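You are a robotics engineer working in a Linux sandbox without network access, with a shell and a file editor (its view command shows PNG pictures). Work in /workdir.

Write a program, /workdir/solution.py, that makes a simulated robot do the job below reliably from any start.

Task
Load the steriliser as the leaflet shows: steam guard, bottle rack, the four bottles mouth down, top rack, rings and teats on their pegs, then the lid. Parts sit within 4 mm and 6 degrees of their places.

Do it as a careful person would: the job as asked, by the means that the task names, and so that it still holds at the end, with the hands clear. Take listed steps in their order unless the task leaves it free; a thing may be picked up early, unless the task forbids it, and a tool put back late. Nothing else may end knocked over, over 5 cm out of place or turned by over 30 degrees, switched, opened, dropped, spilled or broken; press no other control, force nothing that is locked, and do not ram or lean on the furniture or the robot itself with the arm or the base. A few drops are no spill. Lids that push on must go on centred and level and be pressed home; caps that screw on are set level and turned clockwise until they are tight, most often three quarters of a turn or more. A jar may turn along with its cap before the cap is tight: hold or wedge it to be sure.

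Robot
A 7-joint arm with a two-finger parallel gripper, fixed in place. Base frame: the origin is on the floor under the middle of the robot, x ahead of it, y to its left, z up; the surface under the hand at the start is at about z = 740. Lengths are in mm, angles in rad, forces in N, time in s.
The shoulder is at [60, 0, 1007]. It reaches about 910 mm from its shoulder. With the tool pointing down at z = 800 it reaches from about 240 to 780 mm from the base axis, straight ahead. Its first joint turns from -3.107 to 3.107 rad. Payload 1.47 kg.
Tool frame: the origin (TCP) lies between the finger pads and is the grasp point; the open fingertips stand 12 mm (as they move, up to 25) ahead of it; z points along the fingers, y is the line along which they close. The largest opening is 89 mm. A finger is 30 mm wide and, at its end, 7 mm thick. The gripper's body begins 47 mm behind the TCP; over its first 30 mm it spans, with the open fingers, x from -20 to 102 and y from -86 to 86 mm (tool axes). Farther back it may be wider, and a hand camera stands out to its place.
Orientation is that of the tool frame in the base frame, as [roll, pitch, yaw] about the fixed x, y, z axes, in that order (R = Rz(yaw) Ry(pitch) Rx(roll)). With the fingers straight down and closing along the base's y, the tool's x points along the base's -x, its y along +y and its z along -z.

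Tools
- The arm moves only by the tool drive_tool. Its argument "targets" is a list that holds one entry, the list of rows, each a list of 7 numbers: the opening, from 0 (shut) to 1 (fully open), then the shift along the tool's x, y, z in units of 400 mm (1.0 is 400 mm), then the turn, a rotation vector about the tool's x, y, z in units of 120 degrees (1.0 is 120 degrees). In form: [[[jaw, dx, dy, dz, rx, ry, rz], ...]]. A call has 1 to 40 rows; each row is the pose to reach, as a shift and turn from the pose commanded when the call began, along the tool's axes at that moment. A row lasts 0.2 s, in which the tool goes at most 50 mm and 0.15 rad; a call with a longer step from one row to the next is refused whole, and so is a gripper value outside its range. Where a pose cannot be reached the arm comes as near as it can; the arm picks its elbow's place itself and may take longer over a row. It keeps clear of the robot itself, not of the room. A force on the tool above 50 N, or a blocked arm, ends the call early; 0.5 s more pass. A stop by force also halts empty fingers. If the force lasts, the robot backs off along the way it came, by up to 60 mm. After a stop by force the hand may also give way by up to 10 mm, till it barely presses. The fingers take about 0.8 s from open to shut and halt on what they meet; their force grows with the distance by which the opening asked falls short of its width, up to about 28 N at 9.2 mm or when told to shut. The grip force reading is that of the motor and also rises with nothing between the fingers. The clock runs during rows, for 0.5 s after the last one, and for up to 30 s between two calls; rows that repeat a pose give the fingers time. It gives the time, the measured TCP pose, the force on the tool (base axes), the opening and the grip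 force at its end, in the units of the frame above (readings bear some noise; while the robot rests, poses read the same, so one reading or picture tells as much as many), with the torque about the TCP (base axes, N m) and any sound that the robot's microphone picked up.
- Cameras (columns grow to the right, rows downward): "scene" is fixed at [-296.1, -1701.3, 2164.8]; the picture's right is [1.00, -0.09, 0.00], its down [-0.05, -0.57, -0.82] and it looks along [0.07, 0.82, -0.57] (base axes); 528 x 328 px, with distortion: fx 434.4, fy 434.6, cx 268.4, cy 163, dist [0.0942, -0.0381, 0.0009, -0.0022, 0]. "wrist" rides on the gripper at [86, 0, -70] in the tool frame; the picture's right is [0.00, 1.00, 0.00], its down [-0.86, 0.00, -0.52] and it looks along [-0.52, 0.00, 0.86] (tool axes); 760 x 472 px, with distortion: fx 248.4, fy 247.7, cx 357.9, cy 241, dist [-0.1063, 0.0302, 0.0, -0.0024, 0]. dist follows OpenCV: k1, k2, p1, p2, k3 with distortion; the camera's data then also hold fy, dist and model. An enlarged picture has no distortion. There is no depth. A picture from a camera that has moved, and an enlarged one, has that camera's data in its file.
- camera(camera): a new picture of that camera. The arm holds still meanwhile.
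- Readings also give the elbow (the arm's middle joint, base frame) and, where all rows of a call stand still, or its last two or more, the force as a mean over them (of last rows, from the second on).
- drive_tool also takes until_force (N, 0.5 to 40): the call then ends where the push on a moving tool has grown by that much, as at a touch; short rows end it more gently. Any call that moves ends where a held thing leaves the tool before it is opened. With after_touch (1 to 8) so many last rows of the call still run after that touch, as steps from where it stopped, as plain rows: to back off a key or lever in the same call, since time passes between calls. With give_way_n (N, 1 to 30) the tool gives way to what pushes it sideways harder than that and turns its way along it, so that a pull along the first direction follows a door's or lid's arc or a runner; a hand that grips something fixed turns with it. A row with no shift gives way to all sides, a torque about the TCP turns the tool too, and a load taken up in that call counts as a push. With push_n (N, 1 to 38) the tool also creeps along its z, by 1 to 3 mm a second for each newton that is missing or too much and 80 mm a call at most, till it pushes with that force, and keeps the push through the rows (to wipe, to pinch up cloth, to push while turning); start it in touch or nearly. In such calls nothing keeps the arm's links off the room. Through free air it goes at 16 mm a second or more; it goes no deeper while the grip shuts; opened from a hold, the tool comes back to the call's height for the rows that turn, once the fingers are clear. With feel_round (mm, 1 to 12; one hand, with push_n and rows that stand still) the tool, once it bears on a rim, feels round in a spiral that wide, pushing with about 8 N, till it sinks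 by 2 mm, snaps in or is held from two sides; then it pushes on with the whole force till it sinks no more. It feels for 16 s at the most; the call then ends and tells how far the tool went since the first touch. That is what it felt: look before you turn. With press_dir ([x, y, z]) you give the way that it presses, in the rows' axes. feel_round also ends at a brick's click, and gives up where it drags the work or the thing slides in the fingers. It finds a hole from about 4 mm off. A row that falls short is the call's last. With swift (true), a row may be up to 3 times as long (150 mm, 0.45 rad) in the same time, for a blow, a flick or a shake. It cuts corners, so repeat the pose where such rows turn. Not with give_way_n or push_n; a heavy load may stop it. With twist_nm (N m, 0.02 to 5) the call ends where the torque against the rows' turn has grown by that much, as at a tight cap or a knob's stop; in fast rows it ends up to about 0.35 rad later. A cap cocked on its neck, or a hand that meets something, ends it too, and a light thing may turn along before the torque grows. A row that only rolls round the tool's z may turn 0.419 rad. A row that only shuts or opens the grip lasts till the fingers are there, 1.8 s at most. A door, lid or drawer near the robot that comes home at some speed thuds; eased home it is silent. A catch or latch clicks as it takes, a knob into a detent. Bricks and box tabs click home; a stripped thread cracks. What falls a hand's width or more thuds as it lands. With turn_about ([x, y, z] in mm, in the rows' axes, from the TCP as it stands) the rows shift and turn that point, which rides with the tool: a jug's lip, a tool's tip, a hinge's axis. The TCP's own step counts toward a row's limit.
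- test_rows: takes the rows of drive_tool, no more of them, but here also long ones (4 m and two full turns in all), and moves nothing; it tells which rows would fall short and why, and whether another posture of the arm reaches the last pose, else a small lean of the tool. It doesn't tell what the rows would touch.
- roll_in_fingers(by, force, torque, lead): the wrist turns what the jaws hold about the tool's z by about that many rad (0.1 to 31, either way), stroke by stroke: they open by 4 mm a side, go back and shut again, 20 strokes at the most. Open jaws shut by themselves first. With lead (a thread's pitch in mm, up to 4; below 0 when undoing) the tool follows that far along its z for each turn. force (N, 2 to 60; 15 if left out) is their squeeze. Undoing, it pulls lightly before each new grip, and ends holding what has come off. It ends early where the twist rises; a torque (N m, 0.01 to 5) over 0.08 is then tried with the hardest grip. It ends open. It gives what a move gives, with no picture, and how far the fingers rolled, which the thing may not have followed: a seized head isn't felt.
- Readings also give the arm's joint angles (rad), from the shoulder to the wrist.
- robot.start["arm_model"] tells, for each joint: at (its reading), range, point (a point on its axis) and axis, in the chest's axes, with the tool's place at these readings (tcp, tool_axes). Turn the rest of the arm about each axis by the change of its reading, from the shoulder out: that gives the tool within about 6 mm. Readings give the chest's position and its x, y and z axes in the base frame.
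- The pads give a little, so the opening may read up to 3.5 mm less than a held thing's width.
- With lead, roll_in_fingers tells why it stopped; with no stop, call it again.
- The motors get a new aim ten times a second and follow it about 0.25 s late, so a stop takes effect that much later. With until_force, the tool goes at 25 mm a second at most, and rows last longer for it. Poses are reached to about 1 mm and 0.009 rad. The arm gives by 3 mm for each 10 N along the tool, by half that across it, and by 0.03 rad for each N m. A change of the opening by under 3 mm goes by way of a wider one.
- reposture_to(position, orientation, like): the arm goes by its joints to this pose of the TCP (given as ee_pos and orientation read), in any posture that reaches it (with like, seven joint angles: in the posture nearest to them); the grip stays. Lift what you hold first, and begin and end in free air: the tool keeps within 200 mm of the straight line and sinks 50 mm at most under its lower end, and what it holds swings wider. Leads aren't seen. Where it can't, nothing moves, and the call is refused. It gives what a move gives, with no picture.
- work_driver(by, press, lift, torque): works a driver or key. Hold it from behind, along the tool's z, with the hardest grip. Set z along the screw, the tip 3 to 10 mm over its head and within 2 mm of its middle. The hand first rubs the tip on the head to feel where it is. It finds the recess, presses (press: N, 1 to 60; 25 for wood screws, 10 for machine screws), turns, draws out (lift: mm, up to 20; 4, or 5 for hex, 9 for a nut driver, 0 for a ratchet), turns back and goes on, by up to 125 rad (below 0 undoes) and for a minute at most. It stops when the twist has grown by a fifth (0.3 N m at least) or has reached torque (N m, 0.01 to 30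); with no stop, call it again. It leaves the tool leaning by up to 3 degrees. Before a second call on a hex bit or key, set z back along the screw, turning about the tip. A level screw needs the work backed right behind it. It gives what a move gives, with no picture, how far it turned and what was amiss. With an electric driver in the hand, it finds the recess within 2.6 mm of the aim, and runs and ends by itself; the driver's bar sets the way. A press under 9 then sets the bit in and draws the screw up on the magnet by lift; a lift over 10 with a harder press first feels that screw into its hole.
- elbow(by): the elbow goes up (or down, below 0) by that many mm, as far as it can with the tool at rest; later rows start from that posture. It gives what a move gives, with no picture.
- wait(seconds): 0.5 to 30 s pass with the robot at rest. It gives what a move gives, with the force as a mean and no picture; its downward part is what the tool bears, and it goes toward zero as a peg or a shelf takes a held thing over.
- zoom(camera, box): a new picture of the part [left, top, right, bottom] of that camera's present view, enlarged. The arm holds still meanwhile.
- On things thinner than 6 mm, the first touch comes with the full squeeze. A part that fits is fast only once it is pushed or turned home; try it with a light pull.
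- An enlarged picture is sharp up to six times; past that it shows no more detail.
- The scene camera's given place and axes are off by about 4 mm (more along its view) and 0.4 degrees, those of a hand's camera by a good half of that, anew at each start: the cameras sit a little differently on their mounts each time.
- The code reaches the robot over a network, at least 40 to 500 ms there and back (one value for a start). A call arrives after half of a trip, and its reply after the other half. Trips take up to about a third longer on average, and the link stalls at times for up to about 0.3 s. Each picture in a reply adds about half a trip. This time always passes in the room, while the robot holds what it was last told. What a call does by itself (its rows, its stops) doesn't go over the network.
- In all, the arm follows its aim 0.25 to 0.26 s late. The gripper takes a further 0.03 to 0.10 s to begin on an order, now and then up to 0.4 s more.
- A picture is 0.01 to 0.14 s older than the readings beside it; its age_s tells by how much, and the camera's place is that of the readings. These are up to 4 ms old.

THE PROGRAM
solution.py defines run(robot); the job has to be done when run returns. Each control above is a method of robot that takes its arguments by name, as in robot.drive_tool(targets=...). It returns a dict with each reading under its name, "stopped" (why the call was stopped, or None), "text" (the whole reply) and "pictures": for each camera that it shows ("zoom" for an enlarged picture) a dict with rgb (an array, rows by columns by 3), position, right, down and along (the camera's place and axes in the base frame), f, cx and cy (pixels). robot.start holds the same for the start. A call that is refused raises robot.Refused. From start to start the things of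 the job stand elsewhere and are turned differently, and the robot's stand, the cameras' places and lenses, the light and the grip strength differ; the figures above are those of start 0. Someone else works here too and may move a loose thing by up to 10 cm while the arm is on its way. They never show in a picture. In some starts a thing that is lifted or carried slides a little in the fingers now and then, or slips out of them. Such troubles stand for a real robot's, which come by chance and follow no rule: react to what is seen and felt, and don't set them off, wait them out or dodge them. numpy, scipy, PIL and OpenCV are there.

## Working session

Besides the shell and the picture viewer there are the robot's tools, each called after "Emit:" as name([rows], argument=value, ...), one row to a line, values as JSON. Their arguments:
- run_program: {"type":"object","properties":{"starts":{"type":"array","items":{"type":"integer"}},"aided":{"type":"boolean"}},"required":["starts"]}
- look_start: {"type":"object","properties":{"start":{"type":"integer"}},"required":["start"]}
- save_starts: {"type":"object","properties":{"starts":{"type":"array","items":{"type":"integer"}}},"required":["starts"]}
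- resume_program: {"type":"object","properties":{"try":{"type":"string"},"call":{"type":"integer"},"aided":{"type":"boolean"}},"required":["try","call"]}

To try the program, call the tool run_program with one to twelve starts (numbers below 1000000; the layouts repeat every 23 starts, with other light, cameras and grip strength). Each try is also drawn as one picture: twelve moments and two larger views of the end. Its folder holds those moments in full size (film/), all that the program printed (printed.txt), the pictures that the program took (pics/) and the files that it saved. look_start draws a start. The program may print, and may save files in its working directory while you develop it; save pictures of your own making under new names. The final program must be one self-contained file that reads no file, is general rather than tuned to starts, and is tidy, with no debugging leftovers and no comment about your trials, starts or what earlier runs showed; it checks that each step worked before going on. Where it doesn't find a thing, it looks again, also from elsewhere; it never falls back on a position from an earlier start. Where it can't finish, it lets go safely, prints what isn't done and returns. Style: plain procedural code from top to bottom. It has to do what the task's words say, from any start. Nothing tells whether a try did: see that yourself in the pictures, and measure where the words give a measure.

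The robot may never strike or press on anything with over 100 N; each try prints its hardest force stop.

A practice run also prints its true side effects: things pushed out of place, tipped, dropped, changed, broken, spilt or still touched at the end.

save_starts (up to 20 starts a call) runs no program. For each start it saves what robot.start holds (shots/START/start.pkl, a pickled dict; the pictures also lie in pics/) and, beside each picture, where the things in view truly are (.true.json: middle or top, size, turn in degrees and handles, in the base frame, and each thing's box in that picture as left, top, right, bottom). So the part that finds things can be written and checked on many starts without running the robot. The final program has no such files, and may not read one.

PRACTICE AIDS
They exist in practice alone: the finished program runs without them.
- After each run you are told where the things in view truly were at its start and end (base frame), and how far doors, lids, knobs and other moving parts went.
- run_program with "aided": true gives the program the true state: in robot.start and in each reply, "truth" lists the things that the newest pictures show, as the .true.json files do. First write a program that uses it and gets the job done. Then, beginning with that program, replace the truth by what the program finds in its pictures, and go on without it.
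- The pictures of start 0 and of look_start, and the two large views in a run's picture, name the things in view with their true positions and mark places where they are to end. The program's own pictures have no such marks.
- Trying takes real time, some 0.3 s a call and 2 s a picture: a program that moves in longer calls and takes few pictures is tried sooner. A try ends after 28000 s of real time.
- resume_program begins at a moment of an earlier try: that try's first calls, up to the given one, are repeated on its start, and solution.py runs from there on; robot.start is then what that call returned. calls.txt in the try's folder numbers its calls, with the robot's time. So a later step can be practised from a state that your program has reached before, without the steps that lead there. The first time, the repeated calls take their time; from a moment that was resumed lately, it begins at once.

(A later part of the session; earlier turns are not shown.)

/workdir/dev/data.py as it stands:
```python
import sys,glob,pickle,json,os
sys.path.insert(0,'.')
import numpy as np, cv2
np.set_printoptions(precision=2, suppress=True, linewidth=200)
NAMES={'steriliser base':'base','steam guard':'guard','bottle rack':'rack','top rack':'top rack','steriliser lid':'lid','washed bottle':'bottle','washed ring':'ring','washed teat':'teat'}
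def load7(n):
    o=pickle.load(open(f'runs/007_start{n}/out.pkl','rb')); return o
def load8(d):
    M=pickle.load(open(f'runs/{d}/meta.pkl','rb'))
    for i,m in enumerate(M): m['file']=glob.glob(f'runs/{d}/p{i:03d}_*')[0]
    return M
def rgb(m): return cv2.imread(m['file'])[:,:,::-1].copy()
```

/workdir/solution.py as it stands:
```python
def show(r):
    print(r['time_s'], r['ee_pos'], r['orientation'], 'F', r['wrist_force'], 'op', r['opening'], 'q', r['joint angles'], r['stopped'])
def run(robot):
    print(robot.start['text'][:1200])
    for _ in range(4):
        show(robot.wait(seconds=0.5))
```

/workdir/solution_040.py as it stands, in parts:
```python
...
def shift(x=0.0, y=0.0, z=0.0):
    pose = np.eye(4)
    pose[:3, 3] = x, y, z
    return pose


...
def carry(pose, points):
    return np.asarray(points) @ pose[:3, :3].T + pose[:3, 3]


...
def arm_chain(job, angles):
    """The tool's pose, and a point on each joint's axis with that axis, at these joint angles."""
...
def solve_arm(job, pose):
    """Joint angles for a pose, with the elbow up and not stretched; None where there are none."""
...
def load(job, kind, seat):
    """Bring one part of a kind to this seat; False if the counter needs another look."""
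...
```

Emit:
resume_program(try="040_start174", call=333, aided=true)

```text
start 174: the program ran to its end; ended at 439 s after 4 calls; force stops 0; side effects: steam ring1 is still touched; picture: runs/041_start174/film.png
truly, at the start (base frame, mm): steriliser base middle [385.0, 489.0, 769.0], turned -55.0 degrees; steam guard middle [275.0, 627.0, 753.0], turned 26.0 degrees; bottle rack middle [128.0, 534.0, 817.0], turned -45.0 degrees; top rack middle [4.0, 658.0, 761.0], turned -45.0 degrees; steriliser lid middle [144.0, 780.0, 848.0], turned -45.0 degrees; washed bottle middle [598.0, 117.0, 800.0], turned -112.0 degrees; washed ring middle [432.0, 265.0, 754.0], turned 41.0 degrees; washed teat middle [652.0, 361.0, 758.0], turned 164.0 degrees; washed bottle middle [761.0, 366.0, 796.0], turned 140.0 degrees; washed ring middle [225.0, 364.0, 750.0], turned -179.0 degrees; washed teat middle [320.0, 193.0, 758.0], turned -138.0 degrees; washed bottle middle [537.0, 203.0, 800.0], turned -93.0 degrees; washed ring middle [270.0, 290.0, 750.0], turned 142.0 degrees; washed teat middle [506.0, 122.0, 762.0], turned 93.0 degrees; washed bottle middle [824.0, 172.0, 796.0], turned 150.0 degrees; washed ring middle [572.0, 435.0, 750.0], turned -99.0 degrees
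truly, at the end (base frame, mm): steriliser base middle [385.0, 489.0, 769.0], turned -55.0 degrees; bottle rack middle [385.0, 487.0, 863.0], turned -55.0 degrees; top rack middle [385.0, 487.0, 929.0], turned -55.0 degrees; steriliser lid middle [144.0, 780.0, 848.0], turned -45.0 degrees; washed ring middle [432.0, 265.0, 754.0], turned 41.0 degrees; washed bottle middle [444.0, 477.0, 851.0], turned 87.0 degrees; washed ring middle [323.0, 307.0, 772.0], turned 167.0 degrees; washed ring middle [238.0, 266.0, 750.0], turned -170.0 degrees; washed teat middle [506.0, 122.0, 762.0], turned 93.0 degrees; washed bottle middle [374.0, 430.0, 851.0], turned -140.0 degrees; washed ring middle [572.0, 435.0, 750.0], turned -99.0 degrees; washed teat middle [570.0, 286.0, 762.0], turned 79.0 degrees; draining tray middle [544.0, 233.0, 772.0], turned -45.0 degrees; rack tray middle [134.0, 665.0, 746.0], turned -45.0 degrees; steriliser leaflet middle [635.0, 608.0, 873.0], turned -45.0 degrees
time_s: 434.4
ee_pos: [230.4, 358.6, 794.3]
orientation: [3.138, -0.349, 1.138]
wrist_force: [6.3, -3.7, 0.4]
moment: [0.18, 0.51, 0.2]
opening: 48.3
gripper_force: 27.9
joint angles: [1.075, 0.016, 0.047, 2.796, -0.03, -0.019, 0.012]
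elbow: [88.9, 51.7, 1296.9]
joints allow a turn about the tool's z of: [3.316, -4.014]
chest position: [0.5, -0.5, 1006.9]
chest axes: [[1.0, 0.0, -0.0004], [0.0, 1.0, 0.0006], [0.0004, -0.0006, 1.0]]
436.0 [257.2, 350.4, 793.8] [3.133, -0.379, 1.068] F [-26.5, 19.9, 8.4] op 48.3 q [1.045, 0.042, -0.002, 2.793, -0.047, -0.07, 0.024] the arm was blocked; the commanded pose is now the measured one
437.1 [335.5, 290.1, 784.9] [3.135, -0.333, 0.855] F [16.3, -19.0, -3.0] op 48.3 q [0.855, 0.059, -0.023, 2.773, 0.08, -0.023, -0.101] None
438.1 [308.3, 325.6, 794.5] [3.131, -0.358, 0.957] F [-20.1, 19.9, 3.3] op 48.3 q [0.867, 0.047, 0.066, 2.761, 0.108, -0.024, -0.129] None
439.2 [332.6, 292.9, 786.3] [-3.138, -0.335, 0.854] F [18.8, -20.6, -3.2] op 48.3 q [0.817, 0.056, 0.044, 2.772, 0.166, -0.021, -0.162] None
```

```bash
cd /workdir; export OMP_NUM_THREADS=1; cp solution_040.py solution.py; ls shots/0 | head -3; cat > dev/sing.py <<'EOF'
from vis import *
def mk(s):
    chest=shift(*s['chest position']); chest[:3,:3]=np.array(s['chest axes']).T
    return dict(arm=s['arm_model'],chest=chest,shoulder=carry(chest,s['arm_model']['point'][0]))
def sig(job,q):
    tool,points,axes=arm_chain(job,np.array(q))
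    return np.linalg.svd(np.vstack([np.cross(axes,tool[:3,3]-points).T,300*axes.T]),compute_uv=False)[-1]
if __name__=='__main__':
    R=[]
    for d in sorted(glob.glob('runs/0*')):
        if int(d[5:8])<15 or not os.path.exists(d+'/meta.pkl'): continue
        M=pickle.load(open(d+'/meta.pkl','rb')); job=mk(pickle.load(open(d+'/start.pkl','rb')))
        for i,m in enumerate(M):
            if m.get('joints') is None: continue
            q=solve_arm(job,m['tool']) if sig(job,m['joints'])<45 else None
            R.append((sig(job,m['joints']),sig(job,q) if q is not None else -1,d[5:],i,m['tag'],m['held'],m['joints'],m['n']-M[i-1]['n'] if i else 0,M[i+1]['n']-m['n'] if i+1<len(M) else 0))
    print('174:',sig(job,[1.075,0.016,0.047,2.796,-0.03,-0.019,0.012]),sig(job,[0.817,0.056,0.044,2.772,0.166,-0.021,-0.162]))
    s=np.array([r[0] for r in R]); print(len(s),{t:int((s<t).sum()) for t in (5,10,15,20,25,30,40,50,60,80)})
    for r in sorted(R)[:45]: print('%.0f %.0f'%r[:2],*r[2:])
EOF
python dev/sing.py
```

```text
pics
start.pkl
174: 11.736790903212714 13.93274217388401
10911 {5: 13, 10: 16, 15: 25, 20: 38, 25: 72, 30: 105, 40: 189, 50: 403, 60: 798, 80: 2079}
1 1 027_start47 13 calibrate None [0.016, -0.007, 0.255, 2.508, 0.007, -0.147, -0.009] 3 3
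1 1 015_start47 13 calibrate None [-0.003, -0.005, 0.278, 2.501, 0.031, -0.136, -0.023] 3 3
1 1 025_start104 13 calibrate None [0.026, -0.009, 0.101, 2.508, -0.017, -0.145, 0.012] 3 3
1 1 019_start58 13 calibrate None [0.126, 0.007, 0.002, 2.489, -0.003, -0.136, 0.003] 3 3
1 1 026_start104 13 calibrate None [0.08, -0.005, 0.056, 2.51, 0.033, -0.152, -0.028] 3 3
1 1 028_start47 13 calibrate None [0.01, -0.01, 0.253, 2.506, -0.026, -0.14, 0.023] 3 3
1 2 016_start35 13 calibrate None [-0.569, 0.009, 0.656, 2.482, -0.194, -0.131, 0.157] 3 5
2 2 037_start162 13 calibrate None [0.332, -0.012, -0.047, 2.515, 0.099, -0.147, -0.084] 3 3
2 2 036_start162 13 calibrate None [0.325, -0.012, -0.042, 2.515, 0.091, -0.147, -0.077] 3 3
2 2 019_start70 13 calibrate None [0.243, -0.012, 0.005, 2.52, -0.079, -0.147, 0.068] 3 3
2 2 029_start47 13 calibrate None [-0.003, -0.009, 0.272, 2.503, -0.003, -0.133, 0.009] 3 3
2 2 026_start127 13 calibrate None [-0.536, 0.012, 0.653, 2.492, -0.024, -0.15, 0.012] 3 6
4 -1 027_start47 28 load_all None [-0.325, 1.114, -0.08, 0.443, 0.077, 1.239, -0.01] 7 4
9 9 015_start28 13 calibrate None [0.298, -0.075, 0.126, 2.58, 0.084, -0.148, -0.063] 3 3
10 10 031_start28 13 calibrate None [0.363, -0.075, 0.061, 2.585, 0.091, -0.161, -0.072] 3 4
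10 11 032_start28 13 calibrate None [0.398, -0.08, 0.065, 2.569, 0.297, -0.129, -0.243] 3 4
13 22 016_start56 20 check_seat None [-0.209, 0.005, 0.977, 2.562, -0.182, 0.037, 0.169] 10 5
14 25 029_start47 125 measure_held lying ring [-0.424, -0.178, -0.126, 2.623, -0.892, -0.127, 0.749] 3 11
14 17 019_start79 72 look_at None [-0.871, -0.108, 1.847, 2.925, -0.124, -0.155, 0.387] 6 7
14 16 016_start36 13 calibrate None [1.096, -0.124, -0.021, 2.63, 0.391, -0.166, -0.33] 3 3
14 15 015_start31 93 look_at None [0.173, -0.101, -0.026, 2.965, 0.25, -0.075, -0.209] 8 9
14 15 035_start151 13 calibrate None [1.03, -0.113, -0.021, 2.632, 0.096, -0.168, -0.082] 3 3
15 20 035_start151 63 look_at None [1.457, -0.138, -0.171, 2.901, 0.531, -0.166, -0.417] 3 3
15 15 016_start36 72 look_at None [0.949, 0.037, 0.012, 2.932, 0.054, -0.18, -0.031] 4 9
15 15 036_start151 13 calibrate None [0.948, -0.117, 0.044, 2.632, 0.019, -0.161, -0.014] 3 3
15 15 016_start36 73 measure_held ring [0.883, -0.093, 0.086, 2.936, 0.082, -0.056, -0.051] 9 3
15 15 016_start66 65 look_at None [0.55, -0.002, 0.091, 2.981, 0.044, -0.187, -0.03] 8 8
15 34 016_start62 98 look_at None [-1.395, -0.15, 1.318, 2.859, -1.012, 0.044, 1.578] 8 10
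15 22 027_start48 42 look_at None [-0.155, 0.248, -0.377, 2.342, -2.037, -0.089, 2.087] 3 8
16 21 038_start160 20 check_seat None [-1.546, 0.024, 2.267, 2.59, -0.037, 0.021, -0.005] 13 6
16 23 027_start48 44 measure_held ring [-0.187, 0.255, -0.346, 2.346, -2.018, -0.08, 2.061] 6 7
16 22 036_start160 20 check_seat None [-1.566, 0.026, 2.288, 2.59, -0.023, 0.028, -0.021] 9 6
17 22 039_start160 20 check_seat None [-1.574, 0.026, 2.299, 2.588, -0.035, 0.03, -0.009] 8 5
17 19 027_start48 41 look_at None [-0.094, 0.082, -0.426, 2.552, -1.189, -0.031, 1.21] 4 3
18 17 019_start79 73 measure_held ring [0.283, -0.133, 0.686, 2.936, -0.141, -0.033, 0.387] 7 3
18 44 016_start61 94 measure_held teat [2.255, -0.185, -1.756, 3.101, -0.225, -0.628, -0.276] 5 3
18 17 016_start36 71 look_at None [0.962, -0.105, -0.033, 2.932, -0.045, -0.033, 0.028] 3 4
19 23 026_start129 20 check_seat None [-1.948, -0.065, 2.335, 2.515, 0.195, 0.042, -0.124] 8 5
20 20 016_start65 75 measure_held ring [0.166, 0.063, 0.147, 2.707, -0.271, 0.028, 0.271] 10 3
20 22 031_start28 114 look_at None [0.326, 0.073, -0.424, 2.684, 0.572, 0.052, -0.553] 3 4
20 46 016_start61 92 look_at None [2.327, -0.195, -1.826, 3.101, -0.216, -0.648, -0.298] 3 8
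20 21 016_start65 73 look_at None [0.223, 0.054, 0.089, 2.709, -0.316, 0.031, 0.314] 3 8
20 21 036_start156 20 check_seat None [-0.082, -0.051, 0.211, 2.628, -0.037, 0.016, 0.065] 8 3
21 25 016_start60 20 check_seat None [-1.583, -0.113, 2.009, 2.492, 0.492, 0.072, -0.346] 13 5
21 19 019_start79 71 look_at None [0.206, -0.147, 0.826, 2.934, 0.035, -0.024, 0.274] 3 6
```

```bash
cd /workdir; ls; wc -l src/*.py; cat src/b_move.py
```

```text
build.sh
dev
pics
runs
shots
solution.py
solution_021.py
solution_033.py
solution_040.py
src
src_bak_019
src_bak_021
src_bak_033
src_bak_039
start0
view
  231 src/a_geo.py
  374 src/b_move.py
  213 src/c_see.py
   79 src/d_find.py
  234 src/e_survey.py
  350 src/f_work.py
  100 src/t_aided.py
   59 src/t_dev.py
   16 src/t_drop.py
   10 src/t_drop_all.py
    8 src/t_retake.py
   25 src/t_survey.py
   30 src/t_tip.py
 1729 total
# ---------------------------------------------------------------- the arm


def arm_chain(job, angles):
    """The tool's pose, and a point on each joint's axis with that axis, at these joint angles."""
    model, pose, points, axes = job['arm'], job['chest'], [], []
    for point, axis, change in zip(model['point'], model['axis'], angles - np.array(model['at'])):
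        points.append(carry(pose, point))
        axes.append(pose[:3, :3] @ axis)
        step = turn(*np.degrees(change) * np.array(axis))
        step[:3, 3] = point - step[:3, :3] @ point
        pose = pose @ step
    tool = shift(*model['tcp'])
    tool[:3, :3] = np.array(model['tool_axes']).T
    return pose @ tool, np.array(points), np.array(axes)


def bearing(job, pose):
    """The direction in which a pose lies from the shoulder, and how far out."""
    x, y = pose[:2, 3] - job['shoulder'][:2]
    return np.degrees(np.arctan2(y, x)), np.hypot(x, y)


def solve_arm(job, pose):
    """Joint angles for a pose, with the elbow up and not stretched; None where there are none."""
    direction = bearing(job, pose)[0]
    angles = np.radians([direction, 23, 0, 80, 0, 70, wrap(direction - yaw_of(pose))])
    low, high = np.array(job['arm']['range']).T + [[0.1], [-0.1]]
    low[3], free = 0.72, [0, 1, 3, 4, 5, 6]
    for _ in range(25):
        tool, points, axes = arm_chain(job, angles)
        miss = np.r_[pose[:3, 3] - tool[:3, 3], 300 * np.radians(turn_of(pose @ inv(tool)))]
        if np.abs(miss).max() < 1:
            return angles
        slope = np.vstack([np.cross(axes, tool[:3, 3] - points).T, 300 * axes.T])[:, free]
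        step = np.linalg.solve(slope.T @ slope + 100 * np.eye(6), slope.T @ miss)
        angles[free] += step * min(1, 0.4 / np.abs(step).max())
        angles = np.clip(angles, low, high)
    return None


def in_reach(job, pose):
    return solve_arm(job, pose) is not None


def tool_pose(job):
    pose = shift(*job['reading']['ee_pos'])
    pose[:3, :3] = Rotation.from_euler('xyz', job['reading']['orientation']).as_matrix()
    return pose


def blend(a, b, share):
    pose = a @ turn(*share * turn_of(inv(a) @ b))
    pose[:3, 3] = a[:3, 3] + share * (b[:3, 3] - a[:3, 3])
    return pose


def follow(job, poses, step=40.0, **options):
    """Drive through the poses by `step` mm a row; gives why it stopped early, or None."""
    poses = [tool_pose(job), *poses]
    lengths = [max(distance(a, b) / step, norm(turn_of(inv(a) @ b)) / 7, 1e-6)
               for a, b in zip(poses, poses[1:])]
    marks = np.r_[0, np.cumsum(lengths)]
    shares = np.interp(np.linspace(0, marks[-1], int(marks[-1]) + 2)[1:], marks, range(len(poses)))
    stops = []
    for share in shares:
        index = min(int(share), len(poses) - 2)
        stops.append(blend(poses[index], poses[index + 1], share - index))
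    for first in range(0, len(stops), 40):
        back, leg = inv(tool_pose(job)), stops[first:first + 40]
        rows = [[job['jaw'] / WIDEST, *(back @ stop)[:3, 3] / 400, *turn_of(back @ stop) / 120]
                for stop in leg]
        job['reading'] = job['robot'].drive_tool(targets=[np.array(rows).tolist()], **options)
        if job['reading']['stopped']:
            return job['reading']['stopped']
        if distance(tool_pose(job), leg[-1]) > 3:
            rest(job)
        if distance(tool_pose(job), leg[-1]) > 8:
            return 'fell short'
    return None


def set_jaw(job, opening):
    job['jaw'] = float(np.clip(opening, 0, WIDEST))
    job['reading'] = job['robot'].drive_tool(targets=[[[job['jaw'] / WIDEST] + [0.0] * 6]])


def rest(job):
    job['reading'] = job['robot'].wait(seconds=0.5)


def settle(job, goal, point=(0, 0, 0), within=0.5):
    """Work the joints' play out until this point of the tool is over its place at `goal`."""
    for _ in range(5):
        miss = carry(goal, point) - carry(tool_pose(job), point)
        if norm(miss * [1, 1, 0.5]) < within:
            return
        if follow(job, [shift(*miss) @ tool_pose(job)]):
            return


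# ---------------------------------------------------------------- room to move

CELL = 2.0
CORNER = np.array([-200.0, -800.0])
CELLS = (900, 650)


def one(job, kind):
    """The first known thing of a kind, or None."""
    return next((thing for thing in job['things'] if thing['kind'] == kind), None)


def cells_of(points):
    """The map's column and row under each point."""
    cells = np.round((np.asarray(points)[..., :2] - CORNER) / CELL).astype(np.int32)
    return np.clip(cells, 0, [CELLS[1] - 1, CELLS[0] - 1])


def disc(radius):
    span = np.arange(-int(radius / CELL), int(radius / CELL) + 1) * CELL
    return (np.hypot(span, span[:, None]) <= radius).astype(np.uint8)


def relief(job, leave_out=()):
    """The height of the counter and of all that stands on it, as a map."""
    heights = np.full(CELLS, TABLE, np.float32)
    standing = [thing for thing in job['things']
                if not any(thing is other for other in (job['held'], *leave_out))]
    pieces = [carry(thing['pose'], piece) for thing in standing for piece in BULK[thing['kind']]]
    for piece in sorted(pieces, key=lambda piece: piece[:, 2].max()):
        cv2.fillConvexPoly(heights, cv2.convexHull(cells_of(piece)), piece[:, 2].max())
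    return heights


def sunk(heights, points):
    """How deep the deepest point lies under the map; below zero where all are above it."""
    cells = cells_of(points)
    return (heights[cells[:, 1], cells[:, 0]] - points[:, 2]).max()


def arm_is_free(job, heights, pose):
    """Whether the pose is in reach with the forearm and wrist well above the map."""
    angles = solve_arm(job, pose)
    if angles is None:
        return False
    joints = arm_chain(job, angles)[1]
    spine = np.vstack([np.linspace(joints[3], joints[5], 14),
                       np.linspace(joints[5], carry(pose, (0, 0, -260)), 4),
                       np.linspace(carry(pose, (0, 0, -260)), carry(pose, (0, 0, -180)), 4)])
    skin = np.vstack([circle(60, -25)[::4], circle(35, -60)[::6], [[0, 0, -65]]])
    return sunk(heights, (spine[:, None] + skin).reshape(-1, 3)) < 0


def load_points(kind):
    """Points on a part that stand for it while it is carried."""
    points = np.vstack(SHAPE[kind])
    foot = box_points(points.min(0), points.max(0) * [1, 1, 0], 12)
    if kind not in SQUARE:
        foot = foot[np.hypot(foot[:, 0], foot[:, 1]) < points[:, 0].max()]
    return np.vstack([points[::2], foot])


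def arch(job, heights, points, start, goal, inward):
    """Poses that take these points of the tool up, round the shoulder over the map, and down."""
    ends = []
    for pose in (start, goal):
        direction, out = bearing(job, pose)
        angles = Rotation.from_matrix((turn(z=-direction) @ pose @ FINGERS_DOWN)[:3, :3])
        ends.append([direction, out, pose[2, 3], *angles.as_euler('ZYX', degrees=True)])
    count = int(max((gap(start, goal) + 2 * inward) / 15, abs(ends[1][3] - ends[0][3]) / 6)) + 2
    poses = []
    for index, (direction, out, z, *angles) in enumerate(np.linspace(*ends, count)):
        pose = shift(out - inward * np.sin(np.pi * index / (count - 1)), 0, z)
        pose[:3, :3] = Rotation.from_euler('ZYX', angles, degrees=True).as_matrix()
        poses.append(shift(*job['shoulder'][:2]) @ turn(z=direction) @ pose @ FINGERS_DOWN)
    needed = [pose[2, 3] + max(0, sunk(heights, carry(pose, points)) + 22) for pose in poses]
    levels = np.minimum(np.maximum.accumulate(needed), np.maximum.accumulate(needed[::-1])[::-1])
    levels = np.max([levels, np.r_[levels[1:], 0], np.r_[0, levels[:-1]]], axis=0)
    return [shift(z=z - pose[2, 3]) @ pose for z, pose in zip(levels, poses)] + [goal]


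def route(job, heights, points, start, goal):
    """The plainest arch that the arm can follow, and the number of its poses out of reach."""
    best, fewest = None, np.inf
    for inward in (0, 70, 140):
        poses = arch(job, heights, points, start, goal, inward)
        too_far = sum(not in_reach(job, pose) for pose in poses[::2])
        if too_far < fewest:
            best, fewest = poses, too_far
        if fewest == 0:
            break
    return best, fewest


def moving_points(job):
    """Points on the hand and on what it holds."""
    if not job['held']:
        return hand_points(job['jaw'])
    load = carry(job['grip'], load_points(job['held']['kind']))
    return np.vstack([hand_points(job['way']['width']), load])


def station(job, direction, out, z, lean):
    """The pose of the hand this far out from the shoulder, with its camera outward."""
    return shift(*job['shoulder'][:2]) @ turn(z=direction) @ shift(out, 0, z) @ attitude(0, lean)


def straighten_arm(job):
    """High over the counter, go back to the posture that `solve_arm` reckons with."""
    pose = tool_pose(job)
    follow(job, [shift(z=max(0, 1130 - pose[2, 3])) @ pose])
    pose = station(job, bearing(job, pose)[0], 400, 1150, 25)
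    for _ in range(2):
        try:
            job['reading'] = job['robot'].reposture_to(
                position=pose[:3, 3].tolist(), like=solve_arm(job, pose).tolist(),
                orientation=Rotation.from_matrix(pose[:3, :3]).as_euler('xyz').tolist())
            return
        except job['robot'].Refused:
            travel(job, pose)


def keep_posture(job):
    if abs(job['reading']['joint angles'][2]) > 0.5:
        straighten_arm(job)


def raised(job, pose):
    """A pose, lifted as far as the hand and its load need to stay clear of everything."""
    depth = sunk(cv2.dilate(relief(job), disc(20)), carry(pose, moving_points(job)))
    return shift(z=max(0, depth + 22)) @ pose


def rise_to_open(job, pose):
    """How far the hand has to rise from a pose until its fingers have room to open fully."""
    return max(0, sunk(cv2.dilate(relief(job), disc(10)), carry(pose, hand_points(WIDEST))))


def withdraw(job, height=0.0):
    """Lift the empty hand by at least this height, to where it can open in its next move."""
    height = max(height, rise_to_open(job, tool_pose(job)))
    if height > 0:
        follow(job, [shift(z=height) @ tool_pose(job)], 10)
    job['jaw'] = WIDEST


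def free_places(job, thing, near):
    """Open places for a part on the trays, by their distance from a pose."""
    floor = (abs(relief(job, [thing]) - TRAY_FLOOR) < 1).astype(np.uint8)
    room = CELL * cv2.distanceTransform(floor, cv2.DIST_L2, 5)[::10, ::10]
    wanted = max(55, np.ptp(np.vstack(SHAPE[thing['kind']])[:, 1]) * 0.75)
    spots = np.argwhere(room >= min(wanted, room.max()))[:, ::-1] * 10 * CELL + CORNER
    places = [shift(*spot, TRAY_FLOOR) @ turn(z=yaw_of(near)) for spot in spots]
    return sorted(places, key=lambda place: gap(place, near))


def travel(job, goal):
    """Go to a pose over whatever is in the way; gives why it stopped early, or None."""
    heights = cv2.dilate(relief(job), disc(20))
    poses = route(job, heights, moving_points(job), tool_pose(job), goal)[0]
    return follow(job, poses, 30.0 if job['held'] else 45.0)


# ---------------------------------------------------------------- choosing a grip

MARGINS = (20, 13, 9, 6, 4, 2)


def ways_to_hold(kind):
    """The grips on an upright part, cheapest first; `hold` is the tool's pose in its frame."""
    ways = []
    for width, lowest, opening, steepest, price in GRIPS[kind]:
        for lean in (lean for lean in (0, 10, -10, 20, -17, 30, 40) if abs(lean) <= steepest):
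            back = np.clip(lean / 3, -8, 8)
            height = lowest + (14.5 - abs(back)) * abs(np.sin(np.radians(lean)))
            for aside in (0, 6, -6) if lean == 0 and kind in ('bottle', 'ring', 'teat') else (0,):
                hold = shift(z=height) @ attitude(0, lean) @ shift(back + aside, 0, -lead(width))
                cost = price + (lean / (22 if lean > 0 else 10)) ** 2 + abs(aside) / 2
                ways += [{'cost': cost + (heading > 0), 'hold': turn(z=heading) @ hold,
                          'width': width, 'lowest': lowest, 'opening': opening}
                         for heading in ((0, 30, 60) if kind == 'lid' else (0,))]
    return sorted(ways, key=lambda way: way['cost'])


def best_stance(job, maps, kind, place, hold, openings, rise):
    """The cheapest tool pose that holds a part at `place`, turned in any way that looks the same.

    The hand needs room there at these openings, and the arm has to reach `rise` higher. A hand
    that leans far out should come from the side, or the wrist would have to flip over.
    """
    points, choices = np.vstack([hand_points(opening) for opening in openings]), []
    easiest, scope = (65, 25) if (place @ hold)[2, 0] > 0.7 else (0, 70)
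    for angle in range(0, 360, 360 if kind in LYING else 90 if kind in SQUARE else 6):
        pose = place @ turn(z=angle) @ hold
        twist, skin = abs(wrap(yaw_of(pose) - bearing(job, pose)[0])), carry(pose, points)
        room = next((margin for margin in MARGINS if sunk(maps[margin], skin) < 0), 0)
        if room and twist < 150:
            choices.append((((twist - easiest) / scope) ** 2 + 30 / room, pose))
    for cost, pose in sorted(choices, key=lambda choice: choice[0])[:25]:
        if arm_is_free(job, maps[MARGINS[1]], pose) and in_reach(job, shift(z=rise) @ pose):
            return cost, pose
    return np.inf, None


def in_well(job, thing, place):
    return thing['kind'] == 'guard' and gap(place, one(job, 'base')['pose']) < 15


def maps_round(job, thing, place):
    """The maps for holding a part at a place; the fingers follow the guard into the base's well."""
    heights = relief(job, [thing, one(job, 'base')] if in_well(job, thing, place) else [thing])
    return {margin: cv2.dilate(heights, disc(margin)) for margin in MARGINS}


def seat_stance(job, maps, kind, seat, hold, width):
    """The best stance at a seat, with room to let go and to come over what stands next to it."""
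    entry = SEATS[kind][2] if kind in SEATS else 0
    rise = max(entry, sunk(maps[MARGINS[0]], carry(seat, circle(55, 0)))) + 30
    return best_stance(job, maps, kind, seat, hold, (width, width + 10), rise)


def plan_pick(job, thing, seat):
    """A grip, with the tool's `pose`, from which the part can be carried to its seat, or None."""
    kind, best, least = thing['kind'], None, np.inf
    here, there = maps_round(job, thing, thing['pose']), maps_round(job, thing, seat)
    for way in ways_to_hold(kind):
        if way['cost'] + 60 / MARGINS[0] > least:
            break
        hold, width = way['hold'], way['width']
        openings = width, way['opening']
        taking, start = best_stance(job, here, kind, thing['pose'], hold, openings, 80)
        if start is None:
            continue
        setting, goal = seat_stance(job, there, kind, seat, hold, width)
        cost = way['cost'] + taking + setting
        if cost < least:
            points = np.vstack([hand_points(width), carry(inv(hold), load_points(kind))])
            cost += 20 * (route(job, here[MARGINS[0]], points, start, goal)[1] > 0)
        if cost < least:
            best, least = dict(way, pose=start), cost
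    return best


def ways_to_right(kind):
    """The grips on a lying part; `upright` is its pose over the place where it is let go."""
    (heights, width, depth, angle), lying = RIGHTING[kind], 'lying ' + kind
    ways = []
    for heading, lean in ((0, -20), (0, -30), (180, 50), (180, 40), (180, 60), (0, -10)):
        for height in heights:
            axis = shift(*carry(LYING[lying], (0, 0, height)))
            hold = axis @ attitude(heading, lean) @ shift(7, 0, depth - lead(width))
            tips = carry(hold, [(x, 0, lead(width) + 1) for x in (-15.5, 15.5)])
            upright = resting(turn(y=-angle) @ inv(axis), [*SHAPE[lying], tips])
            ways.append({'hold': hold, 'upright': upright, 'width': width, 'lowest': 0})
    return [dict(way, opening=width + spare) for spare in (26, 11) for way in ways]


def plan_righting(job, thing, kind):
    """A grip on a lying part, with the tool's `pose` there and its `goal` over a free place."""
    maps, places = maps_round(job, thing, thing['pose']), free_places(job, thing, thing['pose'])
    for way in ways_to_right(kind):
        hold, openings = way['hold'], (way['width'], way['opening'])
        start = best_stance(job, maps, thing['kind'], thing['pose'], hold, openings, 80)[1]
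        if start is None:
            continue
        stances = [best_stance(job, maps, kind, place, way['upright'] @ hold, openings, 180)
                   for place in places[::len(places) // 30 + 1]]
        goal = min(stances, key=lambda stance: stance[0])[1]
        if goal is not None:
            return dict(way, pose=start, goal=goal)
    return None
```

```bash
cd /workdir; cat src/a_geo.py; cat dev/sing.py; cat build.sh
```

```text
"""Load the bottle steriliser: guard, bottle rack, bottles, top rack, rings, teats, lid.

The hand camera surveys the counter and is calibrated on the steriliser's base. Each part is then
gripped, measured in the fingers, lowered onto its seat by feel and checked in a picture. Where a
step fails, the counter is surveyed again, and a part that has tipped over is stood up.

Lengths are in mm and angles in degrees. A pose is a 4 x 4 matrix in the base frame. The frame
of a part lies in the middle of its foot, with z up as the part is loaded. `job` is the dict that
holds the robot, its last reading, the camera's calibration and what is known of each thing.
"""
import cv2
import numpy as np
from numpy.linalg import inv, norm
from scipy.spatial.transform import Rotation

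# ---------------------------------------------------------------- poses and shapes


def shift(x=0.0, y=0.0, z=0.0):
    pose = np.eye(4)
    pose[:3, 3] = x, y, z
    return pose


def turn(x=0.0, y=0.0, z=0.0):
    """The pose that turns by a rotation vector."""
    pose = np.eye(4)
    pose[:3, :3] = cv2.Rodrigues(np.radians([x, y, z]))[0]
    return pose


def turn_of(pose):
    return Rotation.from_matrix(pose[:3, :3]).as_rotvec(degrees=True)


def carry(pose, points):
    return np.asarray(points) @ pose[:3, :3].T + pose[:3, 3]


def yaw_of(pose):
    return np.degrees(np.arctan2(pose[1, 0], pose[0, 0]))


def tilt_of(pose):
    return np.degrees(np.arccos(np.clip(pose[2, 2], -1, 1)))


def wrap(angle, period=360.0):
    return (angle + period / 2) % period - period / 2


def distance(a, b):
    return norm(a[:3, 3] - b[:3, 3])


def gap(a, b):
    """The level distance between two poses."""
    return norm(a[:2, 3] - b[:2, 3])


def circle(radius, z, x=0.0, y=0.0):
    angles = np.linspace(0, 2 * np.pi, 48, endpoint=False)
    return np.c_[x + radius * np.cos(angles), y + radius * np.sin(angles), np.full(48, z)]


def oblong(half_x, half_y, corner, z):
    arc = circle(corner, z, half_x - corner, half_y - corner)[:13:2]
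    return np.vstack([arc, arc[::-1] * [-1, 1, 1], arc * [-1, -1, 1], arc[::-1] * [1, -1, 1]])


def lathe(*profile, x=0.0, y=0.0):
    """A round body, given as pairs of radius and height."""
    return np.vstack([circle(radius, z, x, y) for radius, z in profile])


def block(half, corner, *heights):
    """A square with rounded corners, at each of these heights."""
    return np.vstack([oblong(half, half, corner, z) for z in heights])


def fourfold(piece):
    return [carry(turn(z=angle), piece) for angle in (0, 90, 180, 270)]


def corners(low, high):
    return np.stack(np.meshgrid(*zip(low, high)), -1).reshape(-1, 3).astype(float)


def top_of(pieces):
    return np.vstack(pieces)[:, 2].max()


def resting(pose, pieces):
    """The pose, raised until these pieces just rest on the level of its origin."""
    return shift(z=-carry(pose, np.vstack(pieces))[:, 2].min()) @ pose


def tray(half_x, half_y):
    floor = corners((-half_x, -half_y, 0), (half_x, half_y, 4))
    rims = [corners((half_x - 5, -half_y, 0), (half_x, half_y, 12)),
            corners((-half_x, half_y - 5, 0), (half_x, half_y, 12))]
    return [floor, *rims, *(rim * [-1, -1, 1] for rim in rims)]


WELL = circle(31.45, 50.5)
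DRAINING_PEGS = (-118.5, -39.5, 39.5, 118.5)

# Each kind of thing as a list of convex pieces.
SHAPE = {
    'base': [block(90, 18, 0, 50.5)],
    'guard': [lathe((29.9, 0.9), (30.3, 4.3)), lathe((7, 4.3), (7, 19))],
    'rack': [block(74.9, 16, 0, 4.4), lathe((10.4, 5), (10.4, 122)), block(6, 0.1, 122, 143.5),
             *fourfold(lathe((13.5, 5), (4.6, 64), x=42, y=42))],
    'bottle': [lathe((17.5, 0), (19, 5), (19, 12), (17.5, 17)),
               lathe((17.5, 17), (25.5, 34), (24, 65)),
               lathe((24, 65), (25.3, 100), (24.7, 109.5), (23, 112))],
    'top rack': [block(74.9, 16, 0, 3.8), block(11, 0.1, 4, 34),
                 *fourfold(lathe((11.5, 4), (11.5, 23), (6, 31), x=47, y=47)),
                 *fourfold(lathe((8, 4), (8, 7.5), (5, 11), x=55))],
    'ring': [lathe((24.3, 0.4), (24, 12.6)), lathe((20.8, 12.6), (20.8, 18.7), (18.6, 21))],
    'teat': [lathe((14.9, 0), (14.5, 7), (12.4, 12), (5.7, 18.5)),
             lathe((5, 18.5), (6.3, 30.4), (4.4, 34.7), (2, 36))],
    'lid': [np.vstack([block(86.3, 15, 0, 171), block(84, 15, 177)]),
            lathe((20, 177), (20, 180), (13, 200)), lathe((15.9, 204.7), (14, 208.5))],
    'rack tray': [np.vstack([oblong(174.6, 184.6, 13, z) for z in (0, 10)])],
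    'draining tray': [np.vstack([oblong(160, 130, 14, z) for z in (0, 10)]),
                      *(lathe((14, 4), (3.5, 64), x=x, y=80) for x in DRAINING_PEGS)],
    'leaflet': [np.array([[x, y, z] for x in (-211, 211) for y, z in ((0, 0), (146, 265))])],
}

# Parts that may end on their side if they fall, and their tilt as they lie there. LYING gives the
# part's frame in that of the lying part, which has z up and x toward the part's top.
TIPPED = {'bottle': 90, 'ring': 90, 'teat': 110}
LYING = {'lying ' + kind: resting(turn(y=tilt) @ shift(z=-top_of(SHAPE[kind]) / 2), SHAPE[kind])
         for kind, tilt in TIPPED.items()}
SHAPE.update({'lying ' + kind: [carry(LYING['lying ' + kind], piece) for piece in SHAPE[kind]]
              for kind in TIPPED})

HEIGHT = {kind: top_of(pieces) for kind, pieces in SHAPE.items()}
TRAYS = ('rack tray', 'draining tray')
SQUARE = ('base', 'rack', 'top rack', 'lid')

# The same for keeping clear of things: with the base's ribs, hollow trays and the leaflet's prop.
BULK = {
    **SHAPE,
    'base': [*SHAPE['base'], *fourfold(corners((76, -55, 50), (82, 55, 59)))],
    'rack tray': tray(174.6, 184.6),
    'draining tray': tray(160, 130) + [circle(radius, z, x, 80) for x in DRAINING_PEGS
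                                       for radius, z in ((14, 20), (11, 35), (8.5, 50), (6, 64))],
    'leaflet': [corners((-211, 0.55 * z - 12, 0), (211, 230, z)) for z in range(20, 290, 20)],
}

# Where each kind goes: the thing that bears it, its seats in that thing's frame, and how far
# above its seat it first meets something.
SEATS = {
    'guard': ('base', [shift(z=28)], 22),
    'rack': ('base', [shift(z=50)], 9),
    'bottle': ('rack', [turn(z=a) @ shift(42, 42, 5) for a in (0, 90, 180, 270)], 60),
    'top rack': ('rack', [shift(z=122)], 24),
    'ring': ('top rack', [turn(z=a) @ shift(47, 47, 4) for a in (0, 180, 90, 270)], 27),
    'teat': ('top rack', [turn(z=a) @ shift(55, 0, 4) for a in (0, 180, 90, 270)], 7),
    'lid': ('base', [shift(z=50)], 162),
}

# The ways to grip each kind, the surest first: its width there, the lowest height of the pads,
# the opening with which the fingers come, how far the hand may lean, and what the grip costs.
# A grip that costs LAST_RESORT is too shallow for more than lifting a part out of a tight spot.
LAST_RESORT = 100
GRIPS = {
    'guard': [(14, 6.5, 26, 20, 0)],
    'rack': [(12, 123.5, 44, 40, 0)],
    'bottle': [(50, 86, 80, 40, 0), (50, 86, 63, 40, 4)],
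    'top rack': [(22, 9, 52, 40, 0)],
    'ring': [(48.4, 1.5, 72, 40, 0), (48.4, 1.5, 60, 40, 4), (41.8, 14, 60, 10, LAST_RESORT)],
    'teat': [(12.4, 19, 44, 40, 0), (12.4, 19, 26, 40, 4)],
    'lid': [(32, 187, 66, 40, 0)],
}

# The grips on a lying part: their places along its axis, its width there, how far the pads reach
# past the axis, and the turn after which the part comes to stand when it is let go.
RIGHTING = {
    'bottle': ((86, 72, 100, 58), 50, 15, 90),
    'ring': ((6.5,), 48.4, 8, 65),
    'teat': ((3.5,), 29.6, 4, 85),
}

TABLE = 740.0
TRAY_FLOOR = TABLE + 4
WIDEST = 88.8
FINGERS_DOWN = turn(x=180)
CAMERA = np.array([[0, -0.856, -0.517, 86], [1, 0, 0, 0], [0, -0.517, 0.856, -70.5], [0, 0, 0, 1]])


def postures(kind):
    return (kind, 'lying ' + kind) if kind in TIPPED else (kind,)


def lead(opening):
    """How far the fingertips stand ahead of the TCP."""
    return np.sqrt(55 ** 2 - (opening / 2 - 9) ** 2) - 30


def attitude(heading, lean):
    """The hand with its camera toward `heading` and its fingers leaning that way from plumb."""
    return turn(z=heading) @ turn(y=-lean) @ FINGERS_DOWN


def aimed(point, heading, lean, back):
    """The pose of the hand from which its camera looks straight at a point from `back` away."""
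    return shift(*point) @ attitude(heading, lean) @ shift(*-CAMERA[:3, 3] - back * CAMERA[:3, 2])


def box_points(low, high, spacing):
    """Points on the faces of a box."""
    axes = [np.linspace(a, b, int(abs(b - a) / spacing) + 2) for a, b in zip(low, high)]
    grid = np.stack(np.meshgrid(*axes), -1).reshape(-1, 3)
    return grid[((grid == low) | (grid == high)).any(1)]


def hand_points(opening):
    """Points on the skin of the fingers and, with some room to spare, of the gripper's body."""
    inner, tip = opening / 2, lead(opening)
    finger = np.vstack([box_points((-14.5, inner, tip - 10), (14.5, inner + 7, tip), 5),
                        box_points((-14.5, inner, tip - 34), (14.5, inner + 12, tip - 10), 6),
                        box_points((-17, inner, -47), (17, inner + 34, tip - 34), 8)])
    return np.vstack([finger, finger * [1, -1, 1],
                      box_points((-24, -inner - 44, -77), (24, inner + 44, -43), 9),
                      box_points((24, -55, -110), (106, 55, -41), 9),
                      box_points((-42, -70, -190), (42, 70, -74), 12)])


from vis import *
def mk(s):
    chest=shift(*s['chest position']); chest[:3,:3]=np.array(s['chest axes']).T
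    return dict(arm=s['arm_model'],chest=chest,shoulder=carry(chest,s['arm_model']['point'][0]))
def sig(job,q):
    tool,points,axes=arm_chain(job,np.array(q))
    return np.linalg.svd(np.vstack([np.cross(axes,tool[:3,3]-points).T,300*axes.T]),compute_uv=False)[-1]
if __name__=='__main__':
    R=[]
    for d in sorted(glob.glob('runs/0*')):
        if int(d[5:8])<15 or not os.path.exists(d+'/meta.pkl'): continue
        M=pickle.load(open(d+'/meta.pkl','rb')); job=mk(pickle.load(open(d+'/start.pkl','rb')))
        for i,m in enumerate(M):
            if m.get('joints') is None: continue
            q=solve_arm(job,m['tool']) if sig(job,m['joints'])<45 else None
            R.append((sig(job,m['joints']),sig(job,q) if q is not None else -1,d[5:],i,m['tag'],m['held'],m['joints'],m['n']-M[i-1]['n'] if i else 0,M[i+1]['n']-m['n'] if i+1<len(M) else 0))
    print('174:',sig(job,[1.075,0.016,0.047,2.796,-0.03,-0.019,0.012]),sig(job,[0.817,0.056,0.044,2.772,0.166,-0.021,-0.162]))
    s=np.array([r[0] for r in R]); print(len(s),{t:int((s<t).sum()) for t in (5,10,15,20,25,30,40,50,60,80)})
    for r in sorted(R)[:45]: print('%.0f %.0f'%r[:2],*r[2:])
#!/bin/bash
# build.sh [dev]
cd /workdir; cat src/[a-h]_*.py > solution.py
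[ "$1" = dev ] && cat src/t_dev.py >> solution.py
python -c "import ast;ast.parse(open('solution.py').read())"; wc -l solution.py
```

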